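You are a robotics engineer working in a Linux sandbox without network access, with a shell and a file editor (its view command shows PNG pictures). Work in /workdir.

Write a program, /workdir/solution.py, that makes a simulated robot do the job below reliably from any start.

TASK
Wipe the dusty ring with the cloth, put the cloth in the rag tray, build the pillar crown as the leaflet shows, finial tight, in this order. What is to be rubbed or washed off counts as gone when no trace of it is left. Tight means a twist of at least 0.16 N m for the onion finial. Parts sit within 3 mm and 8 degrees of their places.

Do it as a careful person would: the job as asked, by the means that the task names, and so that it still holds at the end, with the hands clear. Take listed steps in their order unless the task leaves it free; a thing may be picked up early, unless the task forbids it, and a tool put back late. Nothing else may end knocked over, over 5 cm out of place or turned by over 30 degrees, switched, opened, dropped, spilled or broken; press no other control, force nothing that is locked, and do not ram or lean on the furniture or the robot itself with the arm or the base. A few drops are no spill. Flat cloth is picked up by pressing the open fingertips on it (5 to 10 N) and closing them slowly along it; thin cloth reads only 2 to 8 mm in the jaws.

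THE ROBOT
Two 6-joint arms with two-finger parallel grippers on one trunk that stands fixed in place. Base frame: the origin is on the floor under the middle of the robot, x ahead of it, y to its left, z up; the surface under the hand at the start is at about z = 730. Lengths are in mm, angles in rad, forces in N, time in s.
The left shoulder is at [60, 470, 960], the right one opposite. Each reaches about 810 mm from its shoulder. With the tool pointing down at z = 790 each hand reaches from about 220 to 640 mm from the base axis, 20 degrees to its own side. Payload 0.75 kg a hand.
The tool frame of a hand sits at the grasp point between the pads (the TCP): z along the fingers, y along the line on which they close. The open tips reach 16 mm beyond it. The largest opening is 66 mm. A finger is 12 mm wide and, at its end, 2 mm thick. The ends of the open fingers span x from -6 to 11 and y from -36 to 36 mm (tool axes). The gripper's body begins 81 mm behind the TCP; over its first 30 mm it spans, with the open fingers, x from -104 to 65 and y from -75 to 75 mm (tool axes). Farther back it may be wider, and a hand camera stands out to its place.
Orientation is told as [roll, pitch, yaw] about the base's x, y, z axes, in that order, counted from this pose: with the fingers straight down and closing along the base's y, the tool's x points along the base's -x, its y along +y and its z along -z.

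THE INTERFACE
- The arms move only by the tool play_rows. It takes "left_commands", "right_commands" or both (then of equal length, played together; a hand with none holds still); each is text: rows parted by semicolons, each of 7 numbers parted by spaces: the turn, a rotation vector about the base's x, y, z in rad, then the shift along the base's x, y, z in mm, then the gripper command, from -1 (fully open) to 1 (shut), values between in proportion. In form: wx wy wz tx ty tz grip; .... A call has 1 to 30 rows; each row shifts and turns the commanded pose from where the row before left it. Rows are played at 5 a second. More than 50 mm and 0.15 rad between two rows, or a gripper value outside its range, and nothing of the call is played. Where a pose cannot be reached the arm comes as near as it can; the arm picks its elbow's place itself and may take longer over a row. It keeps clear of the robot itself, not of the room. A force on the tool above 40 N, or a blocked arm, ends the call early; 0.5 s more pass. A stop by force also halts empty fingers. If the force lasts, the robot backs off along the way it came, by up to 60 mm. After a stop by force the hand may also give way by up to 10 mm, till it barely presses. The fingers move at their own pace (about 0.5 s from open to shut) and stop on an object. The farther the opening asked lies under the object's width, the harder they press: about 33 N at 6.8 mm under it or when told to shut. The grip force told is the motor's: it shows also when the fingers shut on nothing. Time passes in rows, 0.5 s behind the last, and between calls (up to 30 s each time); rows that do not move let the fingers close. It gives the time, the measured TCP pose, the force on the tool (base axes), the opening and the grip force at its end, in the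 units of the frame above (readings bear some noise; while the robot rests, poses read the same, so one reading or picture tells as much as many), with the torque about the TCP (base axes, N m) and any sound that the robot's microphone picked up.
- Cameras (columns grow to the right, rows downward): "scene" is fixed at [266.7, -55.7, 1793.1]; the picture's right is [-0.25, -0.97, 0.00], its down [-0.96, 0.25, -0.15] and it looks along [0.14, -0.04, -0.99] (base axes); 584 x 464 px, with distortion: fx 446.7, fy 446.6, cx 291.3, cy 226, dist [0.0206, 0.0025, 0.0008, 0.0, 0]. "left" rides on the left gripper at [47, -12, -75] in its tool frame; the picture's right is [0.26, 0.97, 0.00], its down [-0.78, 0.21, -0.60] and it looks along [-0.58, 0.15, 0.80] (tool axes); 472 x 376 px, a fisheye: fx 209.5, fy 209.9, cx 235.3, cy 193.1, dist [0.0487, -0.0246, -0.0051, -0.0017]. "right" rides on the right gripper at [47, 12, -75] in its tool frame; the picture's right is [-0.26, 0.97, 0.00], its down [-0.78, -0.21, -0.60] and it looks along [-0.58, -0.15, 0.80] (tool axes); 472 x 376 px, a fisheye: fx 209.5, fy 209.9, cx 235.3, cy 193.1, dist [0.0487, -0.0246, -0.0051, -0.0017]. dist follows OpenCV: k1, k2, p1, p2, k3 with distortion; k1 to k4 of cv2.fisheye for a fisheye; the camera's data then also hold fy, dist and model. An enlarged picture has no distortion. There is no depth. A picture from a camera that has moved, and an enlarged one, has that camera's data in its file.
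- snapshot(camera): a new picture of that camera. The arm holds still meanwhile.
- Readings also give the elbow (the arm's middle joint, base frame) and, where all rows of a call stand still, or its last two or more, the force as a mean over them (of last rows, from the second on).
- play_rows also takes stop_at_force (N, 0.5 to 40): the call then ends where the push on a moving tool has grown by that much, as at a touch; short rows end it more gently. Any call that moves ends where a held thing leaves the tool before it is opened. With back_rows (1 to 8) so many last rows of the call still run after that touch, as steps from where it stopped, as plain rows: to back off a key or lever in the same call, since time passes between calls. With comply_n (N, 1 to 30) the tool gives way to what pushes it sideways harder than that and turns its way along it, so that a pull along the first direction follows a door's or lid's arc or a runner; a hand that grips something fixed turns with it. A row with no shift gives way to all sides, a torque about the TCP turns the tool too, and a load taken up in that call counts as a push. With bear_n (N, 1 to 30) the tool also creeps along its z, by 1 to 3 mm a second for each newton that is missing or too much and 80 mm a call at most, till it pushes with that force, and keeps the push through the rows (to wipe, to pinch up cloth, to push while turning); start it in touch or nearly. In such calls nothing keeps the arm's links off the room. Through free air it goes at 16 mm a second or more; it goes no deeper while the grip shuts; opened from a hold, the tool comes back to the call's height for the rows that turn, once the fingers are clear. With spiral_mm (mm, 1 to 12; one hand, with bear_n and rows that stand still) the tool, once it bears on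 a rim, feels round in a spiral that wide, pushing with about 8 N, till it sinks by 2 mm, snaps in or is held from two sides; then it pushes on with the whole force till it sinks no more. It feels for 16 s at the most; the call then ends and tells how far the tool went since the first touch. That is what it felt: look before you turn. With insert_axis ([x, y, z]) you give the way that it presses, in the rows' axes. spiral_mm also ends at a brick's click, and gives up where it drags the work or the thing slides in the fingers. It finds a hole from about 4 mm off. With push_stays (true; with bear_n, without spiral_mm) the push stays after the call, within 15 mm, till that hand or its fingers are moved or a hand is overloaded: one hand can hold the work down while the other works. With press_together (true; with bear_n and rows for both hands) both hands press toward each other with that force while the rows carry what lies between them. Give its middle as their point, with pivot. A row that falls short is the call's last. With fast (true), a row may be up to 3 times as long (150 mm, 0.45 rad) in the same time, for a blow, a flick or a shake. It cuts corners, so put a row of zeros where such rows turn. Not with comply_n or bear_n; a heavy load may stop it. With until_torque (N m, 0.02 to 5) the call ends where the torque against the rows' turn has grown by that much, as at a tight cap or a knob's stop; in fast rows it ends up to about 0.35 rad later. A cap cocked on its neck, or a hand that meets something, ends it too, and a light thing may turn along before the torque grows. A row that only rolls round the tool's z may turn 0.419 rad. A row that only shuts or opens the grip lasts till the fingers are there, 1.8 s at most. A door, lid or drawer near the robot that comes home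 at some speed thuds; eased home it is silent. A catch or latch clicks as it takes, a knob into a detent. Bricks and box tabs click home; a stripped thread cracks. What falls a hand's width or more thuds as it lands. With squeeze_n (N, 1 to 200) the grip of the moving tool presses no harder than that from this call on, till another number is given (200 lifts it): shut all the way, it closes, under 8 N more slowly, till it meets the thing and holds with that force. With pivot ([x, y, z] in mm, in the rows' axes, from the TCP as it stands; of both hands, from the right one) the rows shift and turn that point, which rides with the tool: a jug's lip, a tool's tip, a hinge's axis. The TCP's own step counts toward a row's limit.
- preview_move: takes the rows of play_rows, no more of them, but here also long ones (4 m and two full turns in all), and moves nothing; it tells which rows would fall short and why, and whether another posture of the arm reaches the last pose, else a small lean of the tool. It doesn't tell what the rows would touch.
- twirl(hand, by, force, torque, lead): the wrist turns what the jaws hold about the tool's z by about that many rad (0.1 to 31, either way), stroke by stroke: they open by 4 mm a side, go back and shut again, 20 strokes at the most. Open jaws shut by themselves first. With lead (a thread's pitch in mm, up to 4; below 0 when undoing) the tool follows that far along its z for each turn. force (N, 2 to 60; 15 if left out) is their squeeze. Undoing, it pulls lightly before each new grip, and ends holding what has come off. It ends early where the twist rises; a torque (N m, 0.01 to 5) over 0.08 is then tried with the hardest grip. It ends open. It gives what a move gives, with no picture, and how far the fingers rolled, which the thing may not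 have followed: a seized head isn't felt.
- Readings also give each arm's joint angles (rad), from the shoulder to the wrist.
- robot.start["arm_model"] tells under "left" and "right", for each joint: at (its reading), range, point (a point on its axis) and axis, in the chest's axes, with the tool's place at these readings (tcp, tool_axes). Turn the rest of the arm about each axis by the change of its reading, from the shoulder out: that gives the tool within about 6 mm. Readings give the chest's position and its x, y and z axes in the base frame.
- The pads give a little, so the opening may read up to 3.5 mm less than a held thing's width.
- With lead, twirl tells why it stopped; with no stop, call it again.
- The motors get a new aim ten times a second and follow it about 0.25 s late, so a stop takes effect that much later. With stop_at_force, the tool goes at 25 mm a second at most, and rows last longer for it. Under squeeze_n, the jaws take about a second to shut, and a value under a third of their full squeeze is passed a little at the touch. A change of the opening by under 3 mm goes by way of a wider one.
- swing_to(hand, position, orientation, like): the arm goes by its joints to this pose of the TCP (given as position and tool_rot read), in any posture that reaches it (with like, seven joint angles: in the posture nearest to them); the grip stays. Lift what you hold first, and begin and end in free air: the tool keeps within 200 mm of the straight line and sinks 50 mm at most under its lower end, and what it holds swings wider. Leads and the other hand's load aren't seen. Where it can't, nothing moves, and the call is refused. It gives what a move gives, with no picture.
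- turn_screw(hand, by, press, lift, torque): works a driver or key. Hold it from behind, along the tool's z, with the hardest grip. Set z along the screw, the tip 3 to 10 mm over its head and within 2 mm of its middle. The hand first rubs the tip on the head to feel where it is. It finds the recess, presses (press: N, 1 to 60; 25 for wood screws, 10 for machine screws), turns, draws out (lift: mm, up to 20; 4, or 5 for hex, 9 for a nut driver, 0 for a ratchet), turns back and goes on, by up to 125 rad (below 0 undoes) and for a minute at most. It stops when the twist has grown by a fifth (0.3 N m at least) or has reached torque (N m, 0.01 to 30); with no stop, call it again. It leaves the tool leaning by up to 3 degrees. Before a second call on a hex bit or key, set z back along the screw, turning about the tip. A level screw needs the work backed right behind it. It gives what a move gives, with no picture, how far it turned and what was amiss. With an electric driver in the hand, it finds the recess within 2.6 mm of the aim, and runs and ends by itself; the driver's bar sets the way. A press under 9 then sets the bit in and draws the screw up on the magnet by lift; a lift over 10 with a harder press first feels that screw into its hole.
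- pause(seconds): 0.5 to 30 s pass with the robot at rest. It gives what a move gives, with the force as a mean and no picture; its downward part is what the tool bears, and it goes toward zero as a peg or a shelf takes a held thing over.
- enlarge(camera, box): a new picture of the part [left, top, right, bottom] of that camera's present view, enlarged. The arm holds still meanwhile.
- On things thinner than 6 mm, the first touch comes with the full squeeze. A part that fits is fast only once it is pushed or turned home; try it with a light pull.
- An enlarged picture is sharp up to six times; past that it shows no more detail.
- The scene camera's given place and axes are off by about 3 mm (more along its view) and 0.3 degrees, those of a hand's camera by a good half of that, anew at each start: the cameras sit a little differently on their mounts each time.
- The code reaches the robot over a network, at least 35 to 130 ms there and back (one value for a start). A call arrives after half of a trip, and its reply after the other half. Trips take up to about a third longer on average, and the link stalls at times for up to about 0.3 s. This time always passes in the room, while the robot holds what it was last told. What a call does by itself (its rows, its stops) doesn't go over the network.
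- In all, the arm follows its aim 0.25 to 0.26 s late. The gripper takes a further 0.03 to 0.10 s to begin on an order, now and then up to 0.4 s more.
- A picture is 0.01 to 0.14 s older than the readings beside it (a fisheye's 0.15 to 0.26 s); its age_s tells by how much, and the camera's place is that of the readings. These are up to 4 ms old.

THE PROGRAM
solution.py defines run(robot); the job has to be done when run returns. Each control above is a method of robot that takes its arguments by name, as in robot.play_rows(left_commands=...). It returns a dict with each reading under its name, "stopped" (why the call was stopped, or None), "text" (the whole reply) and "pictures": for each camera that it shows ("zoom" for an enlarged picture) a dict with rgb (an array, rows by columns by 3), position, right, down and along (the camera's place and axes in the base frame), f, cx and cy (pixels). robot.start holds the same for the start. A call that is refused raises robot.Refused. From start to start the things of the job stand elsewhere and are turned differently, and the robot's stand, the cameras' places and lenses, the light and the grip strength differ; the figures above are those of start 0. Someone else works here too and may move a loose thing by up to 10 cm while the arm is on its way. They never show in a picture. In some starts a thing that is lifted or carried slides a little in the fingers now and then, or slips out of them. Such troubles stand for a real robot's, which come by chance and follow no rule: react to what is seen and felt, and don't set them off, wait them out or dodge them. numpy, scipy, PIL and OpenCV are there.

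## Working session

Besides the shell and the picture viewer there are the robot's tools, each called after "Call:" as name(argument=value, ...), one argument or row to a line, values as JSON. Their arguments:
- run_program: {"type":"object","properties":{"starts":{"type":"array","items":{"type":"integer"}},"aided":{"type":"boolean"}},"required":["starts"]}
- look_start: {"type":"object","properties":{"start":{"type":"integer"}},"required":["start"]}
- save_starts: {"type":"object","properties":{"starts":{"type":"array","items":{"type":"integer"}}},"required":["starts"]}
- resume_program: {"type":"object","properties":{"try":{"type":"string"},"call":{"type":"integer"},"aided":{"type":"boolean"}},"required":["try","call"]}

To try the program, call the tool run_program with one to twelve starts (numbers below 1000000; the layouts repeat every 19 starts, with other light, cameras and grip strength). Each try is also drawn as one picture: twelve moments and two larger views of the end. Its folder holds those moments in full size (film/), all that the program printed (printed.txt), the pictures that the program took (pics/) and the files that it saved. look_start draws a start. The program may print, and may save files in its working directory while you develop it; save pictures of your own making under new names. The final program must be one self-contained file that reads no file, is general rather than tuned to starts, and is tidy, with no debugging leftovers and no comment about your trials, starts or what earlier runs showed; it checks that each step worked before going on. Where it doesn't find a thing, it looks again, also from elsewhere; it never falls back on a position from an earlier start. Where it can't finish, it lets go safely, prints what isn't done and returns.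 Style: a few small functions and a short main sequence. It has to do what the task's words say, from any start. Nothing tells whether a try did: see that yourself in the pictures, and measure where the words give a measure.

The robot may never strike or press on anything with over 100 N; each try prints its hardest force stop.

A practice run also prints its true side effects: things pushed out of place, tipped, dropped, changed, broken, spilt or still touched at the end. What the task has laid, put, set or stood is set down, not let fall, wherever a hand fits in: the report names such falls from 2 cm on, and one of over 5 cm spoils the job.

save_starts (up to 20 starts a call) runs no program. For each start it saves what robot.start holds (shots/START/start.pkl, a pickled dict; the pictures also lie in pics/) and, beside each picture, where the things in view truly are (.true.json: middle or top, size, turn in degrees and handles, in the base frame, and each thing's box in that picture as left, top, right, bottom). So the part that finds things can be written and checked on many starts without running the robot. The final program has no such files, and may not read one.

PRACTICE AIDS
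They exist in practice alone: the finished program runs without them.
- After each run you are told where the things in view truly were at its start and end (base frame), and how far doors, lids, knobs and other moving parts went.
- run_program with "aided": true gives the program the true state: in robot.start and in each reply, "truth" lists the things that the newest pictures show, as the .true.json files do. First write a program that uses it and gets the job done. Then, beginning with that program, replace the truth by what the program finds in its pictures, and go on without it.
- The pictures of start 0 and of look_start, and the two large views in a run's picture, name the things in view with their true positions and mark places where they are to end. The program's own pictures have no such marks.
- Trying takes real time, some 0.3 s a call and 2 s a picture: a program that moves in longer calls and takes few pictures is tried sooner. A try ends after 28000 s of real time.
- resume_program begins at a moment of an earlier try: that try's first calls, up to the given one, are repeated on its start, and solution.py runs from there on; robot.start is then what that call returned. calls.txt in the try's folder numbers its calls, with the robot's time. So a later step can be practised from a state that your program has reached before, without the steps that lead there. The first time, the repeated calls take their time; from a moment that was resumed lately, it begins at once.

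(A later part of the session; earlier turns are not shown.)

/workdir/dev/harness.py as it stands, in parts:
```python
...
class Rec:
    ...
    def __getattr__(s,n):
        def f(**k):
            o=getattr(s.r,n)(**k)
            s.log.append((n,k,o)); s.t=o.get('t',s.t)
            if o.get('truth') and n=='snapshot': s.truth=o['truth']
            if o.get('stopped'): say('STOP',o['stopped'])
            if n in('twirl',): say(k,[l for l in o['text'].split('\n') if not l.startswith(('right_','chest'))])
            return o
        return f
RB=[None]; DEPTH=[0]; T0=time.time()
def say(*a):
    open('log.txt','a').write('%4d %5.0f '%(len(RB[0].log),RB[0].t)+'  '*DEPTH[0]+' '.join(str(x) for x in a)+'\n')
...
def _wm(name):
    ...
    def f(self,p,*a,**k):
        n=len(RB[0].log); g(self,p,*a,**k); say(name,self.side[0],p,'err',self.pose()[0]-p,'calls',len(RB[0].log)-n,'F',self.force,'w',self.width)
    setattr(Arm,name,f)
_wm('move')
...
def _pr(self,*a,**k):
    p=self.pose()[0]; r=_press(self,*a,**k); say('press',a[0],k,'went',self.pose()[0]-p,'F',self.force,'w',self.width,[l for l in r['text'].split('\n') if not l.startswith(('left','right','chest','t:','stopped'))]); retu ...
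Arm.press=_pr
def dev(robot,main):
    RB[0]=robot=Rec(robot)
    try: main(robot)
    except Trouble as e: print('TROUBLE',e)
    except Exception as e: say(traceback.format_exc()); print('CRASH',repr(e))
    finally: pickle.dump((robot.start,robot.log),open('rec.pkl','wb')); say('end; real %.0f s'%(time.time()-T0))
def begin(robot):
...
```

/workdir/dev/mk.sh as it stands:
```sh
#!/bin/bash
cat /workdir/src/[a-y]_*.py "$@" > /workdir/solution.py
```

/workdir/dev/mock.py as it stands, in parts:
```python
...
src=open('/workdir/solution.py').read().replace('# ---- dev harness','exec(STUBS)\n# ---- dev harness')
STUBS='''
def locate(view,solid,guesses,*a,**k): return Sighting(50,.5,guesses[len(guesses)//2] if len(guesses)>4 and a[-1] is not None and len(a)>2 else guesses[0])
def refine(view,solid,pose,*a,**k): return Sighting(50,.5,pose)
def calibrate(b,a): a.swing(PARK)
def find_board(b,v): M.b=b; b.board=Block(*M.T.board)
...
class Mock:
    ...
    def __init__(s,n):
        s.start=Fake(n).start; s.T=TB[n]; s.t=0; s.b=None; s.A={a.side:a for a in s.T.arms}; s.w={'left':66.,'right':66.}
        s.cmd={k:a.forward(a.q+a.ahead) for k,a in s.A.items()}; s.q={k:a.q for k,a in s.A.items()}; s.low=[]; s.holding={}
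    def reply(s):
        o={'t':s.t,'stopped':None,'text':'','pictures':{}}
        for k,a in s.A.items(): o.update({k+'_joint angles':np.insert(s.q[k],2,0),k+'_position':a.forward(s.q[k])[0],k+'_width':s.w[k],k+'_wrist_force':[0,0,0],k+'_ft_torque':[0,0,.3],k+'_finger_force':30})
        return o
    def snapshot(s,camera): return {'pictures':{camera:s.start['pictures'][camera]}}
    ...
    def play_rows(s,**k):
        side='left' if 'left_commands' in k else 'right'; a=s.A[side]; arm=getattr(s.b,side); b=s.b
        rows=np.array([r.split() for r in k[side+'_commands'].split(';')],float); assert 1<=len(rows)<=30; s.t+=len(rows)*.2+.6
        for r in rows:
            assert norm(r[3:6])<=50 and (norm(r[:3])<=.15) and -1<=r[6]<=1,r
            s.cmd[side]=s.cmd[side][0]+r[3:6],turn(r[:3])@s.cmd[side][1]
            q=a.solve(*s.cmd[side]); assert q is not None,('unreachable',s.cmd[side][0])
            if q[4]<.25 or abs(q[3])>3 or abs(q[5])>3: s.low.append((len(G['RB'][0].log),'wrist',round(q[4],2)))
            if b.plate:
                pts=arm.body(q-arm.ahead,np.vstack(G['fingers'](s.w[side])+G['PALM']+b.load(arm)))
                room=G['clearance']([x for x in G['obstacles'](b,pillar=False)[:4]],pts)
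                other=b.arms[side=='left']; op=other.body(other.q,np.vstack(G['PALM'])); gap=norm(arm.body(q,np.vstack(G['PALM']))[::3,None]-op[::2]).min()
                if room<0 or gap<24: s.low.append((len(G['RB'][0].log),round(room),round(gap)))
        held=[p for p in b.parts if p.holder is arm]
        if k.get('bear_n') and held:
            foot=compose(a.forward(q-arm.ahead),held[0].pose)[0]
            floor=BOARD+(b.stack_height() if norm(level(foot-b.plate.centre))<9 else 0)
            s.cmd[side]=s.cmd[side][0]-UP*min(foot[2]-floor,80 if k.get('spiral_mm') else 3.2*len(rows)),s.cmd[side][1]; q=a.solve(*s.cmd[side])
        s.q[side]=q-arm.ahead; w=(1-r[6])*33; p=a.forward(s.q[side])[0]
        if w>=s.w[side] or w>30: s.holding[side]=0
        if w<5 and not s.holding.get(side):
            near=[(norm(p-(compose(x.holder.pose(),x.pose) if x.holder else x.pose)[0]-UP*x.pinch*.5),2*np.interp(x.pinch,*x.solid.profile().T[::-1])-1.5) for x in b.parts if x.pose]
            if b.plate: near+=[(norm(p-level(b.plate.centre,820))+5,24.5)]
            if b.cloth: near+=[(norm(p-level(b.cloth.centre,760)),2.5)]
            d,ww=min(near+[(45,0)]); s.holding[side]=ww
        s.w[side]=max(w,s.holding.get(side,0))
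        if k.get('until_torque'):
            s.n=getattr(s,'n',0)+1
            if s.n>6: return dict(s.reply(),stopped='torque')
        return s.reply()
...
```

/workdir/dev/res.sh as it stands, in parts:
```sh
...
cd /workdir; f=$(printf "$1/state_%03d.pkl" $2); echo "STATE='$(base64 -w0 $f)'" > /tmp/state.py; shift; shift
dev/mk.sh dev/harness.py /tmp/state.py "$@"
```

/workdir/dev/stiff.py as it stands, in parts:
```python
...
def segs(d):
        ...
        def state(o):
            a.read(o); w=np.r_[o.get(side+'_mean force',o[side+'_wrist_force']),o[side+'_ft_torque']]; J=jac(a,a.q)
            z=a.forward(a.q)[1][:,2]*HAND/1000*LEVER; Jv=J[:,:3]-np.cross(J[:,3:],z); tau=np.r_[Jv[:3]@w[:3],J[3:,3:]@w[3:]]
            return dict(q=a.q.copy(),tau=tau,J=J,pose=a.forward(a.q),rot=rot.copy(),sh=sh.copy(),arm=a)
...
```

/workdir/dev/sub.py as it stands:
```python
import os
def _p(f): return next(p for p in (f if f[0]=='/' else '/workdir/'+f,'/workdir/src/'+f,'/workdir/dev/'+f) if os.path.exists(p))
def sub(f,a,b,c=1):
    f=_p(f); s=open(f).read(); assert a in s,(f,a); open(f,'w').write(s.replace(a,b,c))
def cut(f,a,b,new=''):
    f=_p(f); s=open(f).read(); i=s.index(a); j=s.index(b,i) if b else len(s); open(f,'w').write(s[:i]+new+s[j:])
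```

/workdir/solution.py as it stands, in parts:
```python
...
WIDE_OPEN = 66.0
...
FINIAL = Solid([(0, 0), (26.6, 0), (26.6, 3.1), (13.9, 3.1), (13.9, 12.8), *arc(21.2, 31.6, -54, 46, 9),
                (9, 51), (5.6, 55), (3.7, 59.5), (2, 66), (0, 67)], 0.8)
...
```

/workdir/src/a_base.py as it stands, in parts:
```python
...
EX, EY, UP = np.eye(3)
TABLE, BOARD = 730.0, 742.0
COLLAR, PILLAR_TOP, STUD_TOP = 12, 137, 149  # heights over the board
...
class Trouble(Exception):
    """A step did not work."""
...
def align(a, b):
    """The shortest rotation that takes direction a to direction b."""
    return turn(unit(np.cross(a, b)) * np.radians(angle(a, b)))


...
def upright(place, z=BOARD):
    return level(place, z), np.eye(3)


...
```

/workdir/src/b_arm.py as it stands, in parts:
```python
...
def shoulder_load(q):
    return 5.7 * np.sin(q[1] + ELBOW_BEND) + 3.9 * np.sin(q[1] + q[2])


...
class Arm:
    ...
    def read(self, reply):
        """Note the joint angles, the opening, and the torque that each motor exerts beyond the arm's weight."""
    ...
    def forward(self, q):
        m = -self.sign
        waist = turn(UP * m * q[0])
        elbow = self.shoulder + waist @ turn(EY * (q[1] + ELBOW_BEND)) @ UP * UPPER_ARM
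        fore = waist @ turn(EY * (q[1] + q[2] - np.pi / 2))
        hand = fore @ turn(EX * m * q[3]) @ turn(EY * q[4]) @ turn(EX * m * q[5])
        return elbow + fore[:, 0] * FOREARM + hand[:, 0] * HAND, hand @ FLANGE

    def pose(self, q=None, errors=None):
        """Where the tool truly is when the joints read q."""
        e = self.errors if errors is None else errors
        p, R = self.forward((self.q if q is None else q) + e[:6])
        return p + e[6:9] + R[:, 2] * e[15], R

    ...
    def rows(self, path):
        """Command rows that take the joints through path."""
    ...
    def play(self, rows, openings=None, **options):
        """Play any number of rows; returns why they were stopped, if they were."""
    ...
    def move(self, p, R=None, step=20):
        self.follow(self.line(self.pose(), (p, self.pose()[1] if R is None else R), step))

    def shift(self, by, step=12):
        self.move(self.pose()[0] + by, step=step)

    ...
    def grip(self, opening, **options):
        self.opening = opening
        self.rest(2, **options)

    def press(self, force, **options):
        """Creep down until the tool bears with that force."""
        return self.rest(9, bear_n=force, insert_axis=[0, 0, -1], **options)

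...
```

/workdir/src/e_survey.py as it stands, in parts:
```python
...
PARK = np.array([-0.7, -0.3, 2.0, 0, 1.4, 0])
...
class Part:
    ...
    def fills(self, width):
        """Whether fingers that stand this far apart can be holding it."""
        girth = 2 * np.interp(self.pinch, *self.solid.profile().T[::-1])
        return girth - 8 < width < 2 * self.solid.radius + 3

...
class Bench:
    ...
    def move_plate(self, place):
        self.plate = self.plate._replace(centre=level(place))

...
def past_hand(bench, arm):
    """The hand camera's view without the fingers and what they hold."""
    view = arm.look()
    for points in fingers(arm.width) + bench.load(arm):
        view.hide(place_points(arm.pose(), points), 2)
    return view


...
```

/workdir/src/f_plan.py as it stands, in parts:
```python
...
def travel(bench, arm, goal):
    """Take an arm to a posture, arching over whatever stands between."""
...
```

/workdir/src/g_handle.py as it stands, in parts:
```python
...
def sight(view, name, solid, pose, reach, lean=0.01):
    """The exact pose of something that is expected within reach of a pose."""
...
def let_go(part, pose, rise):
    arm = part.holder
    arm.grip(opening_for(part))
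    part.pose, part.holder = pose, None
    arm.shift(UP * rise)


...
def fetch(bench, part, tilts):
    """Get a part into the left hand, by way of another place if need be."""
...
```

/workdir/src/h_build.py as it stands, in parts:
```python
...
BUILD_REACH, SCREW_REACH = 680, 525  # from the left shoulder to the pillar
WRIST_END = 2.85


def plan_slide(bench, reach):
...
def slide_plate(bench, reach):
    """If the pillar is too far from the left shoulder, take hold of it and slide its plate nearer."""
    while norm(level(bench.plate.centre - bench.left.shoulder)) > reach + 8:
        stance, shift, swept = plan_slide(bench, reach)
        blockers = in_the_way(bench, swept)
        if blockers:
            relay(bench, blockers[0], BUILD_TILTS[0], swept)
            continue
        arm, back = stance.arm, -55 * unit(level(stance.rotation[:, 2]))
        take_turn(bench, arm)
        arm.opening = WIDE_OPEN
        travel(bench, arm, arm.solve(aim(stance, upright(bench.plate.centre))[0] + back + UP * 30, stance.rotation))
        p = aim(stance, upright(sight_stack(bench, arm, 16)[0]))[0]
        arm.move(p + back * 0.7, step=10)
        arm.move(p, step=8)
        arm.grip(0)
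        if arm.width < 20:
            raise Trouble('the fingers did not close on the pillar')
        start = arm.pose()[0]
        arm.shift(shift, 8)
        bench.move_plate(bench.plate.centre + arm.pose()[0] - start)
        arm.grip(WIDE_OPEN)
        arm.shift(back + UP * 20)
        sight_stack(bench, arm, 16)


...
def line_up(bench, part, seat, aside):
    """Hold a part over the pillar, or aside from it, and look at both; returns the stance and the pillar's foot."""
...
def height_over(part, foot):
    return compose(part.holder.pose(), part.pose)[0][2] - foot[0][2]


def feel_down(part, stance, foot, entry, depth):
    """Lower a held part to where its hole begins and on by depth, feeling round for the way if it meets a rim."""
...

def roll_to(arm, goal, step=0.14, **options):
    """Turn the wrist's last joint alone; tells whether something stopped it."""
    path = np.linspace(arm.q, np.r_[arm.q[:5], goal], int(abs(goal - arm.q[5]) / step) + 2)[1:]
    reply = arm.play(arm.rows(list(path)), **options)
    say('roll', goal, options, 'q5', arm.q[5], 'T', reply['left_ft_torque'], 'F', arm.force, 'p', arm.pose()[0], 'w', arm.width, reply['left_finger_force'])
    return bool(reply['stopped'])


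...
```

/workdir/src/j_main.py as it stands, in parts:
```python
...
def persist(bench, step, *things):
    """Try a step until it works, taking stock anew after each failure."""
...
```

```bash
cd /workdir; python3 - <<'E'
exec(open('/workdir/dev/sub.py').read())
sub('mock.py',"a.forward(a.q+a.ahead)","a.forward(a.q)")
sub('mock.py',"q-arm.ahead","q",9)
sub('mock.py',"STUBS='''\n","STUBS='''\nCOMPLIANCE=COMPLIANCE*0\ndef shoulder_load(q): return 0\n")
sub('mock.py',"k+'_ft_torque':[0,0,.3]","k+'_ft_torque':[0,0,.35]")
sub('harness.py',"'F',self.force,'w',self.width)\n","'E',self.effort,'w',self.width)\n")
sub('harness.py',"""'F',self.force,'w',self.width,[l for l in r['text'].split('\\n') if""","""'E',self.effort,'w',self.width,[l for l in RB[0].log[-1][2]['text'].split('\\n') if""")
sub('harness.py',"""            if o.get('stopped'): say('STOP',o['stopped'])
""","""            if o.get('stopped'): say('STOP',o['stopped'])
            for l in o.get('text','').split('\\n'):
                if n=='play_rows' and not l.startswith(('left','right','chest','t:','stopped')): say('TEXT',l)
""")
cut('h_build.py','def roll_to(arm',None,'''def roll_to(arm, goal, **options):
    """Turn the wrist's last joint alone; tells whether something stopped it."""
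    path = np.linspace(arm.q, np.r_[arm.q[:5], goal], int(abs(goal - arm.q[5]) / 0.145) + 2)[1:]
    return arm.play(arm.rows([*path, *[path[-1]] * 3]), **options)


def start_finial(bench, finial):
    """Set the finial on the stud and turn it until the thread has caught."""
    arm = bench.left
    slide_plate(bench, SCREW_REACH)
    fetch(bench, finial, [0])
    stance, foot = line_up(bench, finial, PILLAR_TOP, 48)
    feel_down(finial, stance, foot, STUD_TOP, 1.5)
    say('height', height_over(finial, foot))
    roll_to(arm, -WRIST_END, bear_n=3, until_torque=0.1)
    say('height', height_over(finial, foot))
    finial.fitted = True
    let_go(finial, None, 0)


def sight_finial(bench):
    """Where the finial's base is on the stud."""
    view = past_hand(bench, bench.left)
    base = sight(view, 'finial', FINIAL, upright(bench.plate.centre, BOARD + PILLAR_TOP + 4), 8, 0.003)[0]
    bench.move_plate(base)
    return base


def regrip(bench):
    """Let go of the finial, wind the wrist back, and take a light hold again squarely on its axis."""
    arm = bench.left
    arm.grip(WIDE_OPEN)
    roll_to(arm, WRIST_END)
    R = arm.pose()[1]
    arm.move(sight_finial(bench) + UP * (bench.finial.pinch + 4), align(R[:, 2], -UP) @ R, step=3)
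    arm.grip(0, squeeze_n=10)
    if not bench.finial.fills(arm.width):
        raise Trouble('the fingers did not close on the finial')


def cinch(arm):
    """Bear down, so that the plate stays put, and add twist in small steps; tells whether it has got tight."""
    arm.grip(0, squeeze_n=200)
    arm.press(8)
    for _ in range(20):
        arm.play(np.outer([1, 0, 0], [0, 0, -0.006, 0, 0, 0]), bear_n=8)
        say('cinch', '%.3f %.3f' % (arm.q[5], -arm.effort[5]), arm.pose()[0])
        if -arm.effort[5] > TIGHT:
            return True
    return False


def tighten(bench, finial):
    """Screw the finial home, stroke by stroke."""
    arm = bench.left
    for _ in range(12):
        regrip(bench)
        met = roll_to(arm, 0.4 - WRIST_END, until_torque=0.08)
        say('rolled', met, '%.3f %.3f' % (arm.q[5], -arm.effort[5]), arm.pose()[0], arm.width)
        if met and cinch(arm):
            return let_go(finial, None, 60)
    raise Trouble('the finial does not get tight')

''')
sub('h_build.py','WRIST_END = 2.85\n','WRIST_END = 2.85\nTIGHT = 0.3  # N m at the wrist: the twist asked for, the joint\'s friction and a margin\n')
sub('h_build.py','''    finial.fitted = True
    let_go(finial, None, 0)
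''','''    finial.fitted, finial.holder = True, None
''')
sub('h_build.py','''            return let_go(finial, None, 60)
''','''            arm.grip(WIDE_OPEN)
            return arm.shift(UP * 60)
''')
E
cat > dev/z7.py <<'E'
def main(robot):
    b=begin(robot); a=b.left
    start_finial(b,b.finial); tighten(b,b.finial); robot.snapshot(camera='left')
    def T(): 
        robot.snapshot(camera='left'); say('TRUTH',[(t['name'][:8],t['centre'],t['yaw']) for t in robot.truth if 'centre' in t and ('plate' in t['name'] or 'finial' in t['name'])])
    T(); a.shift(-UP*60); regrip(b); a.grip(0,squeeze_n=200); a.press(14); T()
    mode=len(robot.log)%1
    for k in range(16):
        a.play(np.outer([1,0,0],[0,0,0.005,0,0,0]),bear_n=14); say('undo','%.3f %.3f'%(a.q[5],a.effort[5]))
    T()
    for k in range(34):
        a.play(np.outer([1,0,0],[0,0,-0.006,0,0,0]),bear_n=14); say('redo','%.3f %.3f'%(a.q[5],-a.effort[5]))
    T(); a.grip(WIDE_OPEN); a.shift(UP*60)
    travel(b,b.left,PARK)
def run(robot): dev(robot,main)
E
cat > dev/z8.py <<'E'
def main(robot):
    b=begin(robot)
    persist(b,slide_plate,BUILD_REACH)
    persist(b,wipe,b.rings[0]); persist(b,stow_cloth)
    for part in b.rings: persist(b,fit,part)
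    persist(b,start_finial,b.finial); tighten(b,b.finial)
    travel(b,b.left,PARK)
def run(robot): dev(robot,main)
E
dev/mk.sh dev/harness.py dev/z8.py; python3 dev/mock.py 14 3 2>&1 | tail; dev/mk.sh dev/harness.py dev/z7.py
```

```text
TROUBLE the pillar is out of reach
14 t 155 calls 78 cpu 13 relays 0 low {}
TROUBLE the pillar is out of reach
3 t 176 calls 90 cpu 16 relays 0 low {}
```

```bash
cd /workdir; sed -n 1,70p /tmp/mock14/log.txt | cut -c1-170
```

```text
   1     6 TEXT 
   1     6 calibrate left
   2     9   TEXT 
   2     9 calibrate right
   3    11   TEXT 
   3    11 survey
   4    15   TEXT 
   5    19   TEXT 
   5    19 slide_plate 680
   5    19 wipe dusty ring
   5    19   present dusty ring
   5    19     pick dusty ring cost 2.0 left tilt 45 az -120
   6    24       TEXT 
   7    29       TEXT 
   8    29       fit r30h24 q0.50 [470. 262. 742.] moved [0. 0. 0.] lean [0. 0.] 
   9    31       TEXT 
   9    31       move l [472.3 266.  795.5] err [-0.  0. -0.] calls 1 E [-0.  -0.  -0.  -0.2  0.2 -0.2] w 66.0
  10    31       fit r30h24 q0.50 [470. 262. 742.] moved [0. 0. 0.] lean [0. 0.] 
  11    31        zoom q0.50 [470. 262. 742.] moved [0. 0. 0.] lean [0. 0.] 
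  12    33       TEXT 
  12    33       move l [472.3 266.  761.5] err [-0.  0. -0.] calls 1 E [-0.  -0.  -0.  -0.2  0.2 -0.2] w 66.0
  13    34       TEXT 
  14    36       TEXT 
  14    36       move l [472.3 266.  791.5] err [0. 0. 0.] calls 1 E [-0.  -0.  -0.  -0.2  0.2 -0.2] w 58.6
  15    36       fit r30h24 q0.50 [470.4 262.8 772. ] moved [0.4 0.8 0. ] lean [-2.5 -4.3] 
  16    36        zoom q0.50 [470.4 262.8 772. ] moved [0. 0. 0.] lean [-2.5 -4.3] 
  17    42     TEXT 
  18    46     TEXT 
  19    51     TEXT 
  20    53     TEXT 
  20    53     move r [408.9 -52.7 971.1] err [-0. -0.  0.] calls 1 E [-0.  -0.  -0.   0.1 -0.3  0.2] w 66.0
  21    53     fit r30h24 q0.50 [392.6 -17.1 939.7] moved [0. 0. 0.] lean [-15.2  40.1] 
  22    55   TEXT 
  22    55   move r [ 424.8  -94.6 1010.9] err [-0. -0. -0.] calls 1 E [-0.  -0.  -0.   0.1 -0.3  0.2] w 66.0
  22    55   pick_cloth
  23    58     TEXT 
  24    60     TEXT 
  24    60     move r [ 502. -261.  760.] err [-0.  0. -0.] calls 1 E [-0.  -0.  -0.   0.2  0.   0.3] w 66.0
  25    62     TEXT 
  26    65     TEXT 
  27    67     TEXT 
  27    67     move r [ 502. -261.  920.] err [-0.  0. -0.] calls 1 E [-0.  -0.  -0.   0.1  0.   0.3] w 2.5
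  28    70   TEXT 
  29    70   fit r30h24 q0.50 [393.  -16.5 940.1] moved [0.4 0.6 0.5] lean [-17.4  36.4] 
  30    70    zoom q0.50 [393.  -16.5 940.1] moved [0. 0. 0.] lean [-17.4  36.4] 
  32    73   TEXT 
  32    73   move r [396.9 -18.9 940.5] err [-0.  0.  0.] calls 1 E [-0.  -0.  -0.   0.1 -0.2  0.2] w 2.5
  33    79   TEXT 
  34    82   TEXT 
  34    82   move r [ 424.8  -94.6 1010.9] err [0. 0. 0.] calls 1 E [-0.  -0.  -0.   0.1 -0.3  0.2] w 2.5
  35    82   TEXT 
  36    82   fit r30h24 q0.50 [393.4 -15.8 940.5] moved [0.4 0.7 0.4] lean [-19.5  32.5] 
  37    82    zoom q0.50 [393.4 -15.8 940.5] moved [0. 0. 0.] lean [-19.5  32.5] 
  39    85   TEXT 
  39    85   move r [397.4 -18.1 941. ] err [-0.  0.  0.] calls 1 E [-0.  -0.  -0.   0.1 -0.2  0.3] w 2.5
  40    91   TEXT 
  41    94   TEXT 
  41    94   move r [ 424.8  -94.6 1010.9] err [ 0. -0.  0.] calls 1 E [-0.  -0.  -0.   0.1 -0.3  0.2] w 2.5
  42    94   TEXT 
  43    94   fit r30h24 q0.50 [393.7 -15.1 940.9] moved [0.3 0.7 0.3] lean [-21.4  28.4] 
  44    94    zoom q0.50 [393.7 -15.1 940.9] moved [0. 0. 0.] lean [-21.4  28.4] 
  46    97   TEXT 
  46    97   move r [397.8 -17.1 941.5] err [ 0.  0. -0.] calls 1 E [-0.  -0.  -0.   0.1 -0.2  0.3] w 2.5
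  47   103   TEXT 
  48   106   TEXT 
  48   106   move r [ 424.8  -94.6 1010.9] err [ 0. -0.  0.] calls 1 E [-0.  -0.  -0.   0.1 -0.3  0.2] w 2.5
  49   106   TEXT 
  50   106   fit r30h24 q0.50 [394.  -14.3 941.2] moved [0.3 0.8 0.3] lean [-23.1  24. ] 
  51   106    zoom q0.50 [394.  -14.3 941.2] moved [0. 0. 0.] lean [-23.1  24. ] 
  52   106   shines [18. 16. 12. 11.]
```

```bash
cd /workdir; python3 - <<'E'
exec(open('/workdir/dev/sub.py').read())
sub('mock.py',"guesses[len(guesses)//2] if len(guesses)>4 and a[-1] is not None and len(a)>2 else guesses[0]","guesses[0]")
sub('harness.py',"if n=='play_rows' and not","if l and n=='play_rows' and not")
E
dev/mk.sh dev/harness.py dev/z8.py; python3 dev/mock.py 14 3 2>&1 | tail; dev/mk.sh dev/harness.py dev/z7.py
```

```text
14 t 480 calls 260 cpu 53 relays 1 low {}
3 t 527 calls 280 cpu 52 relays 1 low {}
```

Call:
run_program(
  starts=[14,4,5],
  aided=true,
)

```text
start 14: the program ran to its end; ended at 534 s after 250 calls; force stops 0; side effects: none; picture: runs/036_start14/film.png
truly, at the start (base frame, mm): cloth middle [502.0, -261.0, 741.0]; dusty ring middle [470.0, 262.0, 754.0], turned 160.0 degrees; rag tray top [333.0, -30.0, 746.0], turned -90.0 degrees; pillar plate middle [473.0, 144.0, 816.0], turned 83.0 degrees; brass band middle [333.0, 110.0, 750.0], turned -20.0 degrees; ribbed globe middle [447.0, 425.0, 764.0], turned 32.0 degrees; brass band middle [342.0, 305.0, 750.0], turned -70.0 degrees; bright ring middle [549.0, 397.0, 754.0], turned 154.0 degrees; onion finial middle [592.0, 229.0, 775.0], turned -90.0 degrees; rag tray middle [333.0, -30.0, 754.0], turned -90.0 degrees; green job board middle [413.0, 160.0, 736.0], turned -90.0 degrees
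truly, at the end (base frame, mm): cloth middle [502.0, -261.0, 741.0]; dusty ring middle [471.0, 261.0, 754.0], turned 160.0 degrees; rag tray top [334.0, -31.0, 746.0], turned -90.0 degrees; pillar plate middle [479.0, 142.0, 816.0], turned 40.0 degrees; brass band middle [334.0, 109.0, 750.0], turned -20.0 degrees; ribbed globe middle [448.0, 424.0, 764.0], turned 32.0 degrees; brass band middle [343.0, 304.0, 750.0], turned -71.0 degrees; bright ring middle [550.0, 396.0, 754.0], turned 154.0 degrees; onion finial middle [479.0, 142.0, 912.0], turned 65.0 degrees

start 4: the program ran to its end; ended at 565 s after 252 calls; force stops 0; side effects: none; picture: runs/036_start4/film.png
truly, at the start (base frame, mm): cloth middle [502.0, -311.0, 741.0]; dusty ring middle [431.0, 264.0, 754.0], turned -17.0 degrees; rag tray top [333.0, -80.0, 746.0], turned -90.0 degrees; pillar plate middle [503.0, 80.0, 816.0], turned -90.0 degrees; brass band middle [400.0, 136.0, 750.0], turned 57.0 degrees; ribbed globe middle [327.0, 145.0, 764.0], turned -154.0 degrees; brass band middle [561.0, 302.0, 750.0], turned 165.0 degrees; bright ring middle [347.0, 318.0, 754.0], turned -165.0 degrees; onion finial middle [563.0, -113.0, 775.0], turned -12.0 degrees; rag tray middle [333.0, -80.0, 754.0], turned -90.0 degrees; green job board middle [413.0, 110.0, 736.0], turned -90.0 degrees
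truly, at the end (base frame, mm): cloth middle [502.0, -311.0, 741.0]; dusty ring middle [432.0, 263.0, 754.0], turned -17.0 degrees; rag tray top [334.0, -81.0, 746.0], turned -90.0 degrees; pillar plate middle [416.0, 132.0, 816.0], turned -119.0 degrees; brass band middle [509.0, 352.0, 750.0], turned 167.0 degrees; ribbed globe middle [327.0, 145.0, 764.0], turned -154.0 degrees; brass band middle [562.0, 301.0, 750.0], turned 165.0 degrees; bright ring middle [348.0, 317.0, 754.0], turned -165.0 degrees; onion finial middle [416.0, 132.0, 912.0], turned -22.0 degrees

start 5: the program ran to its end; ended at 583 s after 281 calls; force stops 0; side effects: none; picture: runs/036_start5/film.png
truly, at the start (base frame, mm): cloth middle [552.0, -311.0, 741.0]; dusty ring middle [558.0, 65.0, 754.0], turned -15.0 degrees; rag tray top [451.0, -90.0, 746.0], turned -81.0 degrees; pillar plate middle [574.0, 216.0, 816.0], turned -95.0 degrees; brass band middle [303.0, 80.0, 750.0], turned -56.0 degrees; ribbed globe middle [404.0, 175.0, 764.0], turned -178.0 degrees; brass band middle [545.0, 338.0, 750.0], turned 72.0 degrees; bright ring middle [332.0, 272.0, 754.0], turned 61.0 degrees; onion finial middle [608.0, -55.0, 775.0], turned -97.0 degrees; green job board middle [457.0, 84.0, 736.0], turned -90.0 degrees; rag tray middle [451.0, -90.0, 754.0], turned -81.0 degrees
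truly, at the end (base frame, mm): cloth middle [552.0, -311.0, 741.0]; dusty ring middle [559.0, 64.0, 754.0], turned -15.0 degrees; rag tray top [451.0, -91.0, 746.0], turned -81.0 degrees; pillar plate middle [502.0, 221.0, 816.0], turned -122.0 degrees; brass band middle [304.0, 80.0, 750.0], turned -56.0 degrees; ribbed globe middle [405.0, 175.0, 764.0], turned -178.0 degrees; brass band middle [547.0, 337.0, 750.0], turned 72.0 degrees; bright ring middle [333.0, 272.0, 754.0], turned 61.0 degrees; onion finial middle [502.0, 221.0, 912.0], turned -103.0 degrees
```

```bash
cd /workdir; for s in 14 4 5; do echo "== $s"; sed -n '/height/,$p' runs/036_start$s/log.txt | grep -v "undo\|redo\|cinch" | cut -c1-170 | sed 's/lean.*vs true//; s/calls 1//' ; for k in cinch undo redo; do grep $k runs/036_start$s/log.txt | awk -v k=$k 'BEGIN{printf k": "}{printf $4"/"$5" "}END{print ""}'; done; done; grep -h "move" runs/036_start*/log.txt | grep -v "fit\|zoom" | python3 -c "
import sys,re,numpy as np
e=np.array([[float(x) for x in re.search(r'err \[(.*?)\]',l).group(1).split()] for l in sys.stdin]); print(len(e),e.mean(0),e.std(0),np.abs(e).max(0))"
```

```text
== 14
  77   167   height 144.10060068723965
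  78   173   height 142.43499021633136
  78   173 tighten finial
  82   184   fit r26h67 q0.38 [466.9 141.9 886.8] moved [-0.2 -1.9  3.8]  [-6.1 -2.1  1.3] tilt 0
  83   187   move l [466.9 141.9 921.8] err [ 0.1 -0.5 -3.5]  E [ 0.3  1.7 -2.1 -0.1  0.5 -0. ] w 65.4
  86   202   rolled None -2.440 0.057 [468.9 142.3 916.2] 36.5
  90   213   fit r26h67 q0.38 [467.2 141.5 885.7] moved [ 0.3 -0.4  2.7]  [-6.8 -1.5  1.2] tilt 0
  91   215   move l [467.2 141.5 920.7] err [ 0.3 -0.4  1.1]  E [-0.3 -4.1 -0.9 -0.1  0.2 -0. ] w 66.1
  94   230   rolled None -2.438 0.067 [468.  143.4 924. ] 39.8
  98   240   fit r26h67 q0.38 [466.8 143.1 884.2] moved [-0.4  1.6  1.2]  [-6.2 -0.9  0.7] tilt 0
  99   242   move l [466.8 143.1 919.2] err [ 0.2 -0.4  1. ]  E [-0.2 -1.7  1.8  0.1 -0.5 -0. ] w 65.8
 102   258   rolled None -2.436 0.088 [464.6 144.2 918.9] 38.4
 106   269   fit r26h67 q0.38 [464.5 143.5 883.5] moved [-2.3  0.4  0.5]  [-6.5 -1.5  1. ] tilt 0
 107   271   move l [464.5 143.5 918.5] err [-0.4  0.4  3.1]  E [-0.2 -3.3  1.3  0.1 -0.4 -0.1] w 65.8
 110   289   rolled None -2.443 0.043 [463.7 145.6 925.7] 39.3
 114   299   fit r26h67 q0.38 [463.6 144.9 882.4] moved [-0.9  1.4 -0.6]  [-6.4 -2.1  0.9] tilt 0
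 115   301   move l [463.6 144.9 917.4] err [ 0.7 -0.3 -0.6]  E [ 0.   2.5  1.8  0.  -0.4 -0. ] w 65.5
 118   319   rolled None -2.442 0.079 [464.3 145.5 911. ] 36.8
 122   331   fit r26h67 q0.39 [464.1 144.8 881.5] moved [ 0.5 -0.1 -1.5]  [-5.9 -2.2  1. ] tilt 0
 123   333   move l [464.1 144.8 916.5] err [ 0.6 -0.5  1.4]  E [-0.3 -3.6 -1.9  0.1 -0.2 -0. ] w 65.8
 126   350   rolled None -2.438 0.141 [471.  144.5 927.3] 39.9
 130   360   fit r26h67 q0.42 [467.3 143.5 880.1] moved [ 3.2 -1.2 -2.9]  [-6.7 -1.5  0.6] tilt 0
 131   363   move l [467.3 143.5 915.1] err [1.9 0.4 1.7]  E [-0.2  2.1 -0.6  0.1  0.3 -0. ] w 66.1
 134   380   rolled None -2.431 0.130 [470.2 144.  910.9] 37.2
 138   391   fit r26h67 q0.39 [468.6 142.9 879.2] moved [ 1.3 -0.6 -3.8]  [-6.4 -2.1  0.7] tilt 0
 139   393   move l [468.6 142.9 914.2] err [ 0.3 -0.3  2.3]  E [ 0.3 -3.4  1.6 -0.1 -0.4  0. ] w 66.2
 141   396   STOP stopped in row 3 (left hand): the torque grew by the amount asked; the commanded pose is now the measured one
 142   397   rolled stopped in row 3 (left hand): the torque grew by the amount asked; the commanded pose is now the measured one 2.747 -0.160 [469.  142.7 916.5] 39.0
 144   401   press 8 {} went [ 0.4 -0.1 -0.3] E [ 0.2  4.7  3.5 -0.  -0.6  0.2] w 38.9 []
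 167   427   fit r26h67 q0.39 [469.5 142.6 879.4] moved [ 0.9 -0.4 -3.6]  [-6.5 -1.4  0.9] tilt 0
 168   429   move l [469.5 142.6 914.4] err [-0.4  0.3 -1.8]  E [ 0.3  1.8 -2.  -0.1  0.5  0. ] w 65.9
 170   433   STOP stopped in row 3 (left hand): the torque grew by the amount asked; the commanded pose is now the measured one
 171   434   rolled stopped in row 3 (left hand): the torque grew by the amount asked; the commanded pose is now the measured one 2.801 -0.277 [469.6 142.9 911.7] 37.9
 173   437   press 8 {} went [ 0.3 -0.2 -0.2] E [ 0.2  4.1  4.2  0.1 -0.6  0.2] w 37.6 []
 184   452   move l [469.9 143.  964.4] err [ 0.5 -0.1  7.2]  E [-0.1 -3.7 -2.4  0.1  0.5  0. ] w 65.7
 186   452 TRUTH [('pillar p', [476.0, 144.0, 816.0], 40.0), ('onion fi', [476.0, 144.0, 912.0], 70.0)]
 187   454 move l [470.4 142.9 911.5] err [-0.   0.4 -1.5]  E [ 0.1  2.7  2.1 -0.  -0.4  0. ] w 65.7
 190   456 fit r26h67 q0.41 [469.9 142.1 879.5] moved [ 0.5 -0.5 -3.5]  [-6.  -1.9  1. ] tilt 0
 191   459 move l [469.9 142.1 914.5] err [-0.7 -0.6 -4.5]  E [ 0.2  1.6 -2.1 -0.1  0.4  0. ] w 65.7
 194   465 press 14 {} went [ 0.5 -0.4 -0.3] E [ 0.5  8.4  5.3 -0.1 -0.6  0. ] w 36.8 []
 195   465 TRUTH [('pillar p', [476.0, 144.0, 816.0], 40.0), ('onion fi', [476.0, 144.0, 912.0], 70.0)]
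 212   484 TRUTH [('pillar p', [477.0, 143.0, 816.0], 40.0), ('onion fi', [477.0, 143.0, 912.0], 74.0)]
 247   524 TRUTH [('pillar p', [479.0, 142.0, 816.0], 40.0), ('onion fi', [479.0, 142.0, 912.0], 65.0)]
 249   528 move l [470.5 141.  953.9] err [ 1.9 -1.7  8.9]  E [-0.  -4.1 -2.4  0.1  0.4  0. ] w 65.8
 250   534 end; real 505 s
cinch: 2.752/-0.126 2.752/-0.031 2.751/0.122 2.751/0.130 2.751/0.214 2.749/0.248 2.742/0.243 2.737/0.240 2.728/0.277 2.716/0.230 2.712/0.252 2.712/0.287 2.697/0.179 2.695/0.268 2.693/0.220 2.684/0.279 2.677/0.268 2.676/0.197 2.667/0.268 2.658/0.298 2.801/-0.147 2.801/-0.036 2.801/-0.035 2.800/0.083 2.800/0.199 2.798/0.177 2.789/0.239 2.789/0.216 2.780/0.327 
undo: 2.843/0.117 2.845/0.158 2.847/0.262 2.847/0.232 2.861/0.215 2.861/0.261 2.861/0.269 2.875/0.240 2.875/0.222 2.876/0.185 2.887/0.267 2.889/0.235 2.901/0.207 2.901/0.244 2.902/0.217 2.915/0.226 
redo: 2.915/-0.155 2.915/-0.012 2.915/-0.043 2.915/0.095 2.915/0.201 2.913/0.252 2.902/0.196 2.894/0.254 2.894/0.209 2.885/0.251 2.885/0.264 2.875/0.253 2.868/0.249 2.866/0.242 2.859/0.291 2.850/0.242 2.843/0.261 2.843/0.265 2.836/0.243 2.831/0.292 2.824/0.295 2.820/0.309 2.817/0.343 2.810/0.331 2.806/0.311 2.794/0.357 2.793/0.361 2.782/0.311 2.782/0.363 2.772/0.333 2.772/0.323 2.761/0.333 2.761/0.332 2.752/0.373 
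== 4
 105   238   height 145.17224731878127
 106   244   height 141.3927432168632
 106   244 tighten finial
 110   255   fit r26h67 q0.38 [442.1 123.  886.5] moved [-1.7 -1.1  3.5]  [10.1 -4.   1. ] tilt 0
 111   258   move l [442.1 123.  921.5] err [-0.1  0.7  3. ]  E [ 0.2 -4.   1.7 -0.  -0.4  0. ] w 65.9
 114   276   rolled None -2.435 0.078 [440.4 123.3 931.3] 39.7
 118   286   fit r26h67 q0.36 [440.4 123.5 885.4] moved [-1.6  0.6  2.4]  [ 9.5 -3.4  0.9] tilt 0
 119   288   move l [440.4 123.5 920.4] err [0.7 0.1 0.1]  E [-0.3  2.2  0.9  0.  -0.1 -0. ] w 66.2
 122   305   rolled None -2.442 0.082 [438.9 124.6 916.3] 36.7
 126   315   fit r26h67 q0.32 [438.4 124.1 884.6] moved [-2.   0.6  1.6]  [ 9.5 -3.8  1.1] tilt 0
 127   317   move l [438.4 124.1 919.6] err [ 1.2 -0.5 -0.5]  E [ 0.3 -3.7  1.9 -0.1 -0.4  0. ] w 65.7
 130   334   rolled None -2.436 0.123 [437.4 124.5 923.2] 39.1
 134   344   fit r26h67 q0.38 [436.2 125.2 883.4] moved [-2.2  1.   0.4]  [ 9.3 -3.8  0.9] tilt 0
 135   347   move l [436.2 125.2 918.4] err [-1.1  0.4 -2.5]  E [-0.   1.6  1.9  0.  -0.4 -0. ] w 66.0
 138   364   rolled None -2.438 0.122 [432.6 125.9 912. ] 36.8
 142   374   fit r26h67 q0.34 [432.5 126.2 882. ] moved [-3.7  1.  -1. ]  [ 9.6 -3.8  0.5] tilt 0
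 143   376   move l [432.5 126.2 917. ] err [ 0.5 -0.7  1.4]  E [ 0.1 -3.6  1.9  0.1 -0.4  0. ] w 65.7
 146   394   rolled None -2.428 0.063 [432.3 128.2 920.4] 39.2
 150   404   fit r26h67 q0.40 [434.  128.4 881.4] moved [ 1.5  2.2 -1.6]  [10.1 -3.6  0.9] tilt 0
 151   407   move l [434.  128.4 916.4] err [ 0.5  0.3 -1.6]  E [-0.2  2.2  2.2  0.1 -0.4 -0. ] w 65.9
 154   423   rolled None -2.443 0.113 [432.8 129.1 910.3] 36.2
 158   433   fit r26h67 q0.30 [431.5 129.4 880.4] moved [-2.5  1.  -2.6]  [ 8.5 -3.6  0.9] tilt 0
 159   435   move l [431.5 129.4 915.4] err [ 0.2 -1.4  1.6]  E [ 0.2 -3.8  1.7 -0.1 -0.4  0. ] w 66.0
 161   447   STOP stopped in row 30 (left hand): the torque grew by the amount asked; the commanded pose is now the measured one
 162   448   rolled stopped in row 30 (left hand): the torque grew by the amount asked; the commanded pose is now the measured one -1.346 -0.155 [430.  130.9 919.6] 39.9
 164   451   press 8 {} went [ 0.2 -0.4 -4.9] E [ 0.1  3.9  3.7  0.  -0.6  0.1] w 37.9 []
 185   477   move l [430.6 129.7 964. ] err [ 0.  -0.6  4.3]  E [ 0.  -4.2 -2.8  0.1  0.4  0. ] w 66.0
 187   477 TRUTH [('pillar p', [421.0, 136.0, 816.0], -118.0), ('onion fi', [421.0, 136.0, 912.0], -20.0)]
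 188   479 move l [430.6 129.  908.3] err [ 0.4 -0.1 -1. ]  E [-0.2  2.6  2.2  0.  -0.4 -0. ] w 66.0
 192   488 fit r26h67 q0.31 [430.9 131.1 880.3] moved [-0.6  1.7 -2.7]  [ 9.9 -4.9  1.8] tilt 0
 193   491 move l [430.9 131.1 915.3] err [-0.7  0.4  0.9]  E [ 0.1 -3.7  0.5 -0.1 -0.4 -0. ] w 66.0
 196   497 press 14 {} went [ 1.6 -1.7 -6.9] E [ 0.6  4.1  4.3  0.2 -0.5  0.2] w 36.4 []
 197   497 TRUTH [('pillar p', [421.0, 136.0, 816.0], -118.0), ('onion fi', [421.0, 136.0, 912.0], -20.0)]
 214   516 TRUTH [('pillar p', [421.0, 135.0, 816.0], -117.0), ('onion fi', [421.0, 135.0, 912.0], -16.0)]
 249   556 TRUTH [('pillar p', [422.0, 134.0, 816.0], -118.0), ('onion fi', [422.0, 134.0, 912.0], -21.0)]
 251   559 move l [439.8 130.8 963.5] err [-4.8 -4.8  3.8]  E [ 0.3 -4.2 -2.8  0.1  0.4  0. ] w 66.0
 252   565 end; real 537 s
cinch: -1.337/-0.023 -1.339/-0.052 -1.344/0.007 -1.346/0.004 -1.349/0.066 -1.349/0.186 -1.349/0.226 -1.361/0.183 -1.363/0.158 -1.372/0.191 -1.374/0.239 -1.381/0.258 -1.382/0.273 -1.389/0.241 -1.396/0.264 -1.403/0.263 -1.408/0.283 -1.415/0.298 -1.422/0.311 
undo: 2.831/0.150 2.834/0.289 2.836/0.212 2.836/0.395 2.838/0.378 2.848/0.303 2.857/0.356 2.857/0.258 2.862/0.346 2.869/0.348 2.875/0.272 2.876/0.300 2.882/0.322 2.890/0.288 2.897/0.292 2.897/0.279 
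redo: 2.897/-0.258 2.897/-0.194 2.897/-0.193 2.899/-0.080 2.878/-0.240 2.878/-0.200 2.875/-0.087 2.875/-0.119 2.873/0.056 2.871/0.009 2.866/0.124 2.862/0.139 2.859/0.276 2.857/0.244 2.854/0.222 2.841/0.218 2.840/0.227 2.838/0.240 2.827/0.250 2.827/0.244 2.817/0.232 2.808/0.273 2.806/0.258 2.800/0.263 2.791/0.282 2.789/0.267 2.780/0.264 2.770/0.267 2.770/0.238 2.761/0.307 2.759/0.275 2.751/0.244 2.742/0.276 2.740/0.271 
== 5
  91   202   height 144.89365355116342
  92   210   height 142.9513006881224
  92   210 tighten finial
  96   221   fit r26h67 q0.40 [516.7 223.5 887.1] moved [-1.4 -0.1  4.1]  [-0.4  6.4  1.6] tilt 0
  97   223   move l [516.7 223.5 922.1] err [ 1.4 -0.8 -0.2]  E [ 0.  -3.6  0.9 -0.1 -0.4 -0. ] w 66.0
 100   241   rolled None -2.443 0.072 [518.4 225.8 924.9] 39.9
 104   251   fit r26h67 q0.42 [516.1 225.7 885.7] moved [-0.6  2.2  2.7]  [0.1 6.6 1.2] tilt 0
 105   253   move l [516.1 225.7 920.7] err [ 0.1  0.5 -0.5]  E [-0.2  2.   0.1  0.1  0.3  0. ] w 65.8
 108   269   rolled None -2.436 0.100 [515.2 225.9 916.3] 36.8
 112   280   fit r26h67 q0.37 [514.4 225.8 885. ] moved [-1.7  0.1  2. ]  [0.4 5.7 1.5] tilt 0
 113   282   move l [514.4 225.8 920. ] err [ 0.8  0.2 -0.2]  E [ 0.3 -3.5  1.1 -0.1 -0.3  0. ] w 65.9
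 116   298   rolled None -2.442 0.072 [513.5 227.4 922.2] 39.4
 120   308   fit r26h67 q0.41 [511.9 227.5 883.5] moved [-2.5  1.7  0.5]  [-0.1  6.5  1. ] tilt 0
 121   310   move l [511.9 227.5 918.5] err [ 1.  -0.   2.8]  E [-0.2 -3.6  1.4 -0.1 -0.4 -0. ] w 65.6
 124   328   rolled None -2.435 0.090 [512.2 229.  925.2] 40.1
 128   338   fit r26h67 q0.41 [512.7 229.8 882.2] moved [ 0.8  2.3 -0.8]  [-0.3  6.8  0.7] tilt 0
 129   340   move l [512.7 229.8 917.2] err [-0.7 -0.2  0.3]  E [-0.4  2.3  1.4  0.  -0.3 -0. ] w 66.3
 132   357   rolled None -2.449 0.038 [510.1 229.9 911. ] 36.4
 136   367   fit r26h67 q0.41 [509.8 230.5 882. ] moved [-2.8  0.7 -1. ]  [-0.2  6.4  1.5] tilt 0
 137   369   move l [509.8 230.5 917. ] err [1.  0.3 1.6]  E [ 0.4 -3.6  1.1 -0.1 -0.3  0. ] w 66.3
 140   386   rolled None -2.440 0.075 [507.9 231.1 926.4] 40.1
 144   396   fit r26h67 q0.41 [508.1 231.7 880.7] moved [-1.7  1.2 -2.3]  [0.2 6.7 1.2] tilt 0
 145   398   move l [508.1 231.7 915.7] err [ 0.8  0.2 -0.1]  E [-0.2  2.6  1.8  0.1 -0.4  0. ] w 65.9
 147   410   STOP stopped in row 27 (left hand): the torque grew by the amount asked; the commanded pose is now the measured one
 148   411   rolled stopped in row 27 (left hand): the torque grew by the amount asked; the commanded pose is now the measured one -0.838 -0.209 [508.7 231.4 913.5] 37.3
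 150   414   press 8 {} went [ 0.6 -0.6 -3.3] E [ 0.1  3.9  3.6 -0.1 -0.3  0.1] w 36.3 []
 173   445   fit r26h67 q0.36 [508.5 231.  880.7] moved [ 0.3 -0.7 -2.3]  [0.4 6.  2.2] tilt 0
 174   448   move l [508.5 231.  915.7] err [ 0.1 -0.5 -1.3]  E [ 0.4 -4.2 -2.2 -0.1  0.4  0. ] w 66.0
 176   452   STOP stopped in row 3 (left hand): the torque grew by the amount asked; the commanded pose is now the measured one
 177   453   rolled stopped in row 3 (left hand): the torque grew by the amount asked; the commanded pose is now the measured one 2.766 -0.080 [509.  230.9 917.1] 39.2
 179   456   press 8 {} went [ 1.1 -0.9 -4.7] E [ 0.   3.   3.1 -0.1 -0.4  0.1] w 36.7 []
 202   482   fit r26h67 q0.39 [508.4 230.8 880.3] moved [-0.1 -0.3 -2.7]  [0.4 5.7 1.8] tilt 0
 203   485   move l [508.4 230.8 915.3] err [ 0.2 -1.   1.7]  E [ 0.2 -4.3 -2.1 -0.   0.3  0. ] w 66.2
 205   488   STOP stopped in row 3 (left hand): the torque grew by the amount asked; the commanded pose is now the measured one
 206   489   rolled stopped in row 3 (left hand): the torque grew by the amount asked; the commanded pose is now the measured one 2.630 -0.081 [508.1 230.6 918.2] 39.4
 208   493   press 8 {} went [ 0.9 -1.1 -6.8] E [ 0.   3.3  3.5 -0.  -0.3 -0. ] w 36.5 []
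 215   502   move l [509.  229.3 968.4] err [ 0.4 -0.   5. ]  E [ 0.1 -4.  -2.2 -0.1  0.4  0. ] w 65.3
 217   502 TRUTH [('pillar p', [506.0, 225.0, 816.0], -121.0), ('onion fi', [506.0, 225.0, 912.0], -102.0)]
 218   504 move l [509.3 229.3 913.5] err [ 0.4 -0.3 -1.8]  E [-0.1  2.2  1.7 -0.  -0.4 -0. ] w 65.3
 221   507 fit r26h67 q0.34 [506.4 231.2 880.2] moved [-2.   0.4 -2.8]  [0.4 6.2 1.7] tilt 0
 222   509 move l [506.4 231.2 915.2] err [-0.1  0.7  2.5]  E [-0.1 -4.2 -1.6  0.   0.3 -0. ] w 65.3
 225   515 press 14 {} went [  2.   -1.2 -10.5] E [-0.   3.1  3.6  0.2 -0.3  0.1] w 37.0 []
 226   515 TRUTH [('pillar p', [507.0, 225.0, 816.0], -121.0), ('onion fi', [507.0, 225.0, 912.0], -102.0)]
 243   534 TRUTH [('pillar p', [507.0, 224.0, 816.0], -121.0), ('onion fi', [507.0, 224.0, 912.0], -98.0)]
 278   573 TRUTH [('pillar p', [508.0, 224.0, 816.0], -122.0), ('onion fi', [508.0, 224.0, 912.0], -103.0)]
 280   577 move l [515.7 235.1 962.9] err [-2.5 -4.7  6.4]  E [ 0.2 -4.  -1.6  0.   0.2  0. ] w 65.7
 281   582 end; real 549 s
cinch: -0.831/0.003 -0.831/-0.022 -0.836/0.004 -0.838/0.095 -0.843/0.175 -0.846/0.213 -0.852/0.186 -0.857/0.144 -0.862/0.209 -0.866/0.174 -0.873/0.205 -0.881/0.168 -0.887/0.184 -0.892/0.201 -0.895/0.184 -0.902/0.203 -0.908/0.203 -0.915/0.224 -0.923/0.196 -0.927/0.154 2.763/-0.104 2.763/0.005 2.759/0.067 2.758/0.054 2.754/0.095 2.745/0.016 2.740/0.045 2.738/0.084 2.733/0.117 2.728/0.177 2.724/0.218 2.721/0.227 2.712/0.257 2.712/0.199 2.702/0.257 2.693/0.239 2.693/0.235 2.684/0.247 2.683/0.220 2.676/0.247 2.634/0.145 2.634/0.247 2.632/0.207 2.630/0.276 2.623/0.316 
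undo: 2.841/0.136 2.848/0.127 2.848/0.160 2.848/0.287 2.855/0.266 2.857/0.261 2.864/0.307 2.866/0.307 2.873/0.301 2.878/0.310 2.885/0.332 2.885/0.301 2.892/0.281 2.901/0.321 2.901/0.272 2.909/0.262 
redo: 2.909/-0.291 2.909/-0.161 2.909/-0.080 2.909/-0.040 2.908/0.096 2.904/0.195 2.902/0.158 2.892/0.218 2.889/0.178 2.885/0.127 2.880/0.283 2.875/0.239 2.871/0.283 2.868/0.258 2.857/0.291 2.855/0.236 2.854/0.272 2.841/0.257 2.840/0.256 2.831/0.262 2.829/0.267 2.819/0.283 2.817/0.225 2.806/0.263 2.806/0.245 2.796/0.285 2.782/0.214 2.780/0.238 2.779/0.234 2.770/0.294 2.768/0.279 2.756/0.275 2.749/0.198 2.744/0.256 
83 [ 0.04939759 -0.30120482  0.3253012 ] [1.26988981 1.24566661 3.28900481] [ 5.1  4.8 17.6]
```

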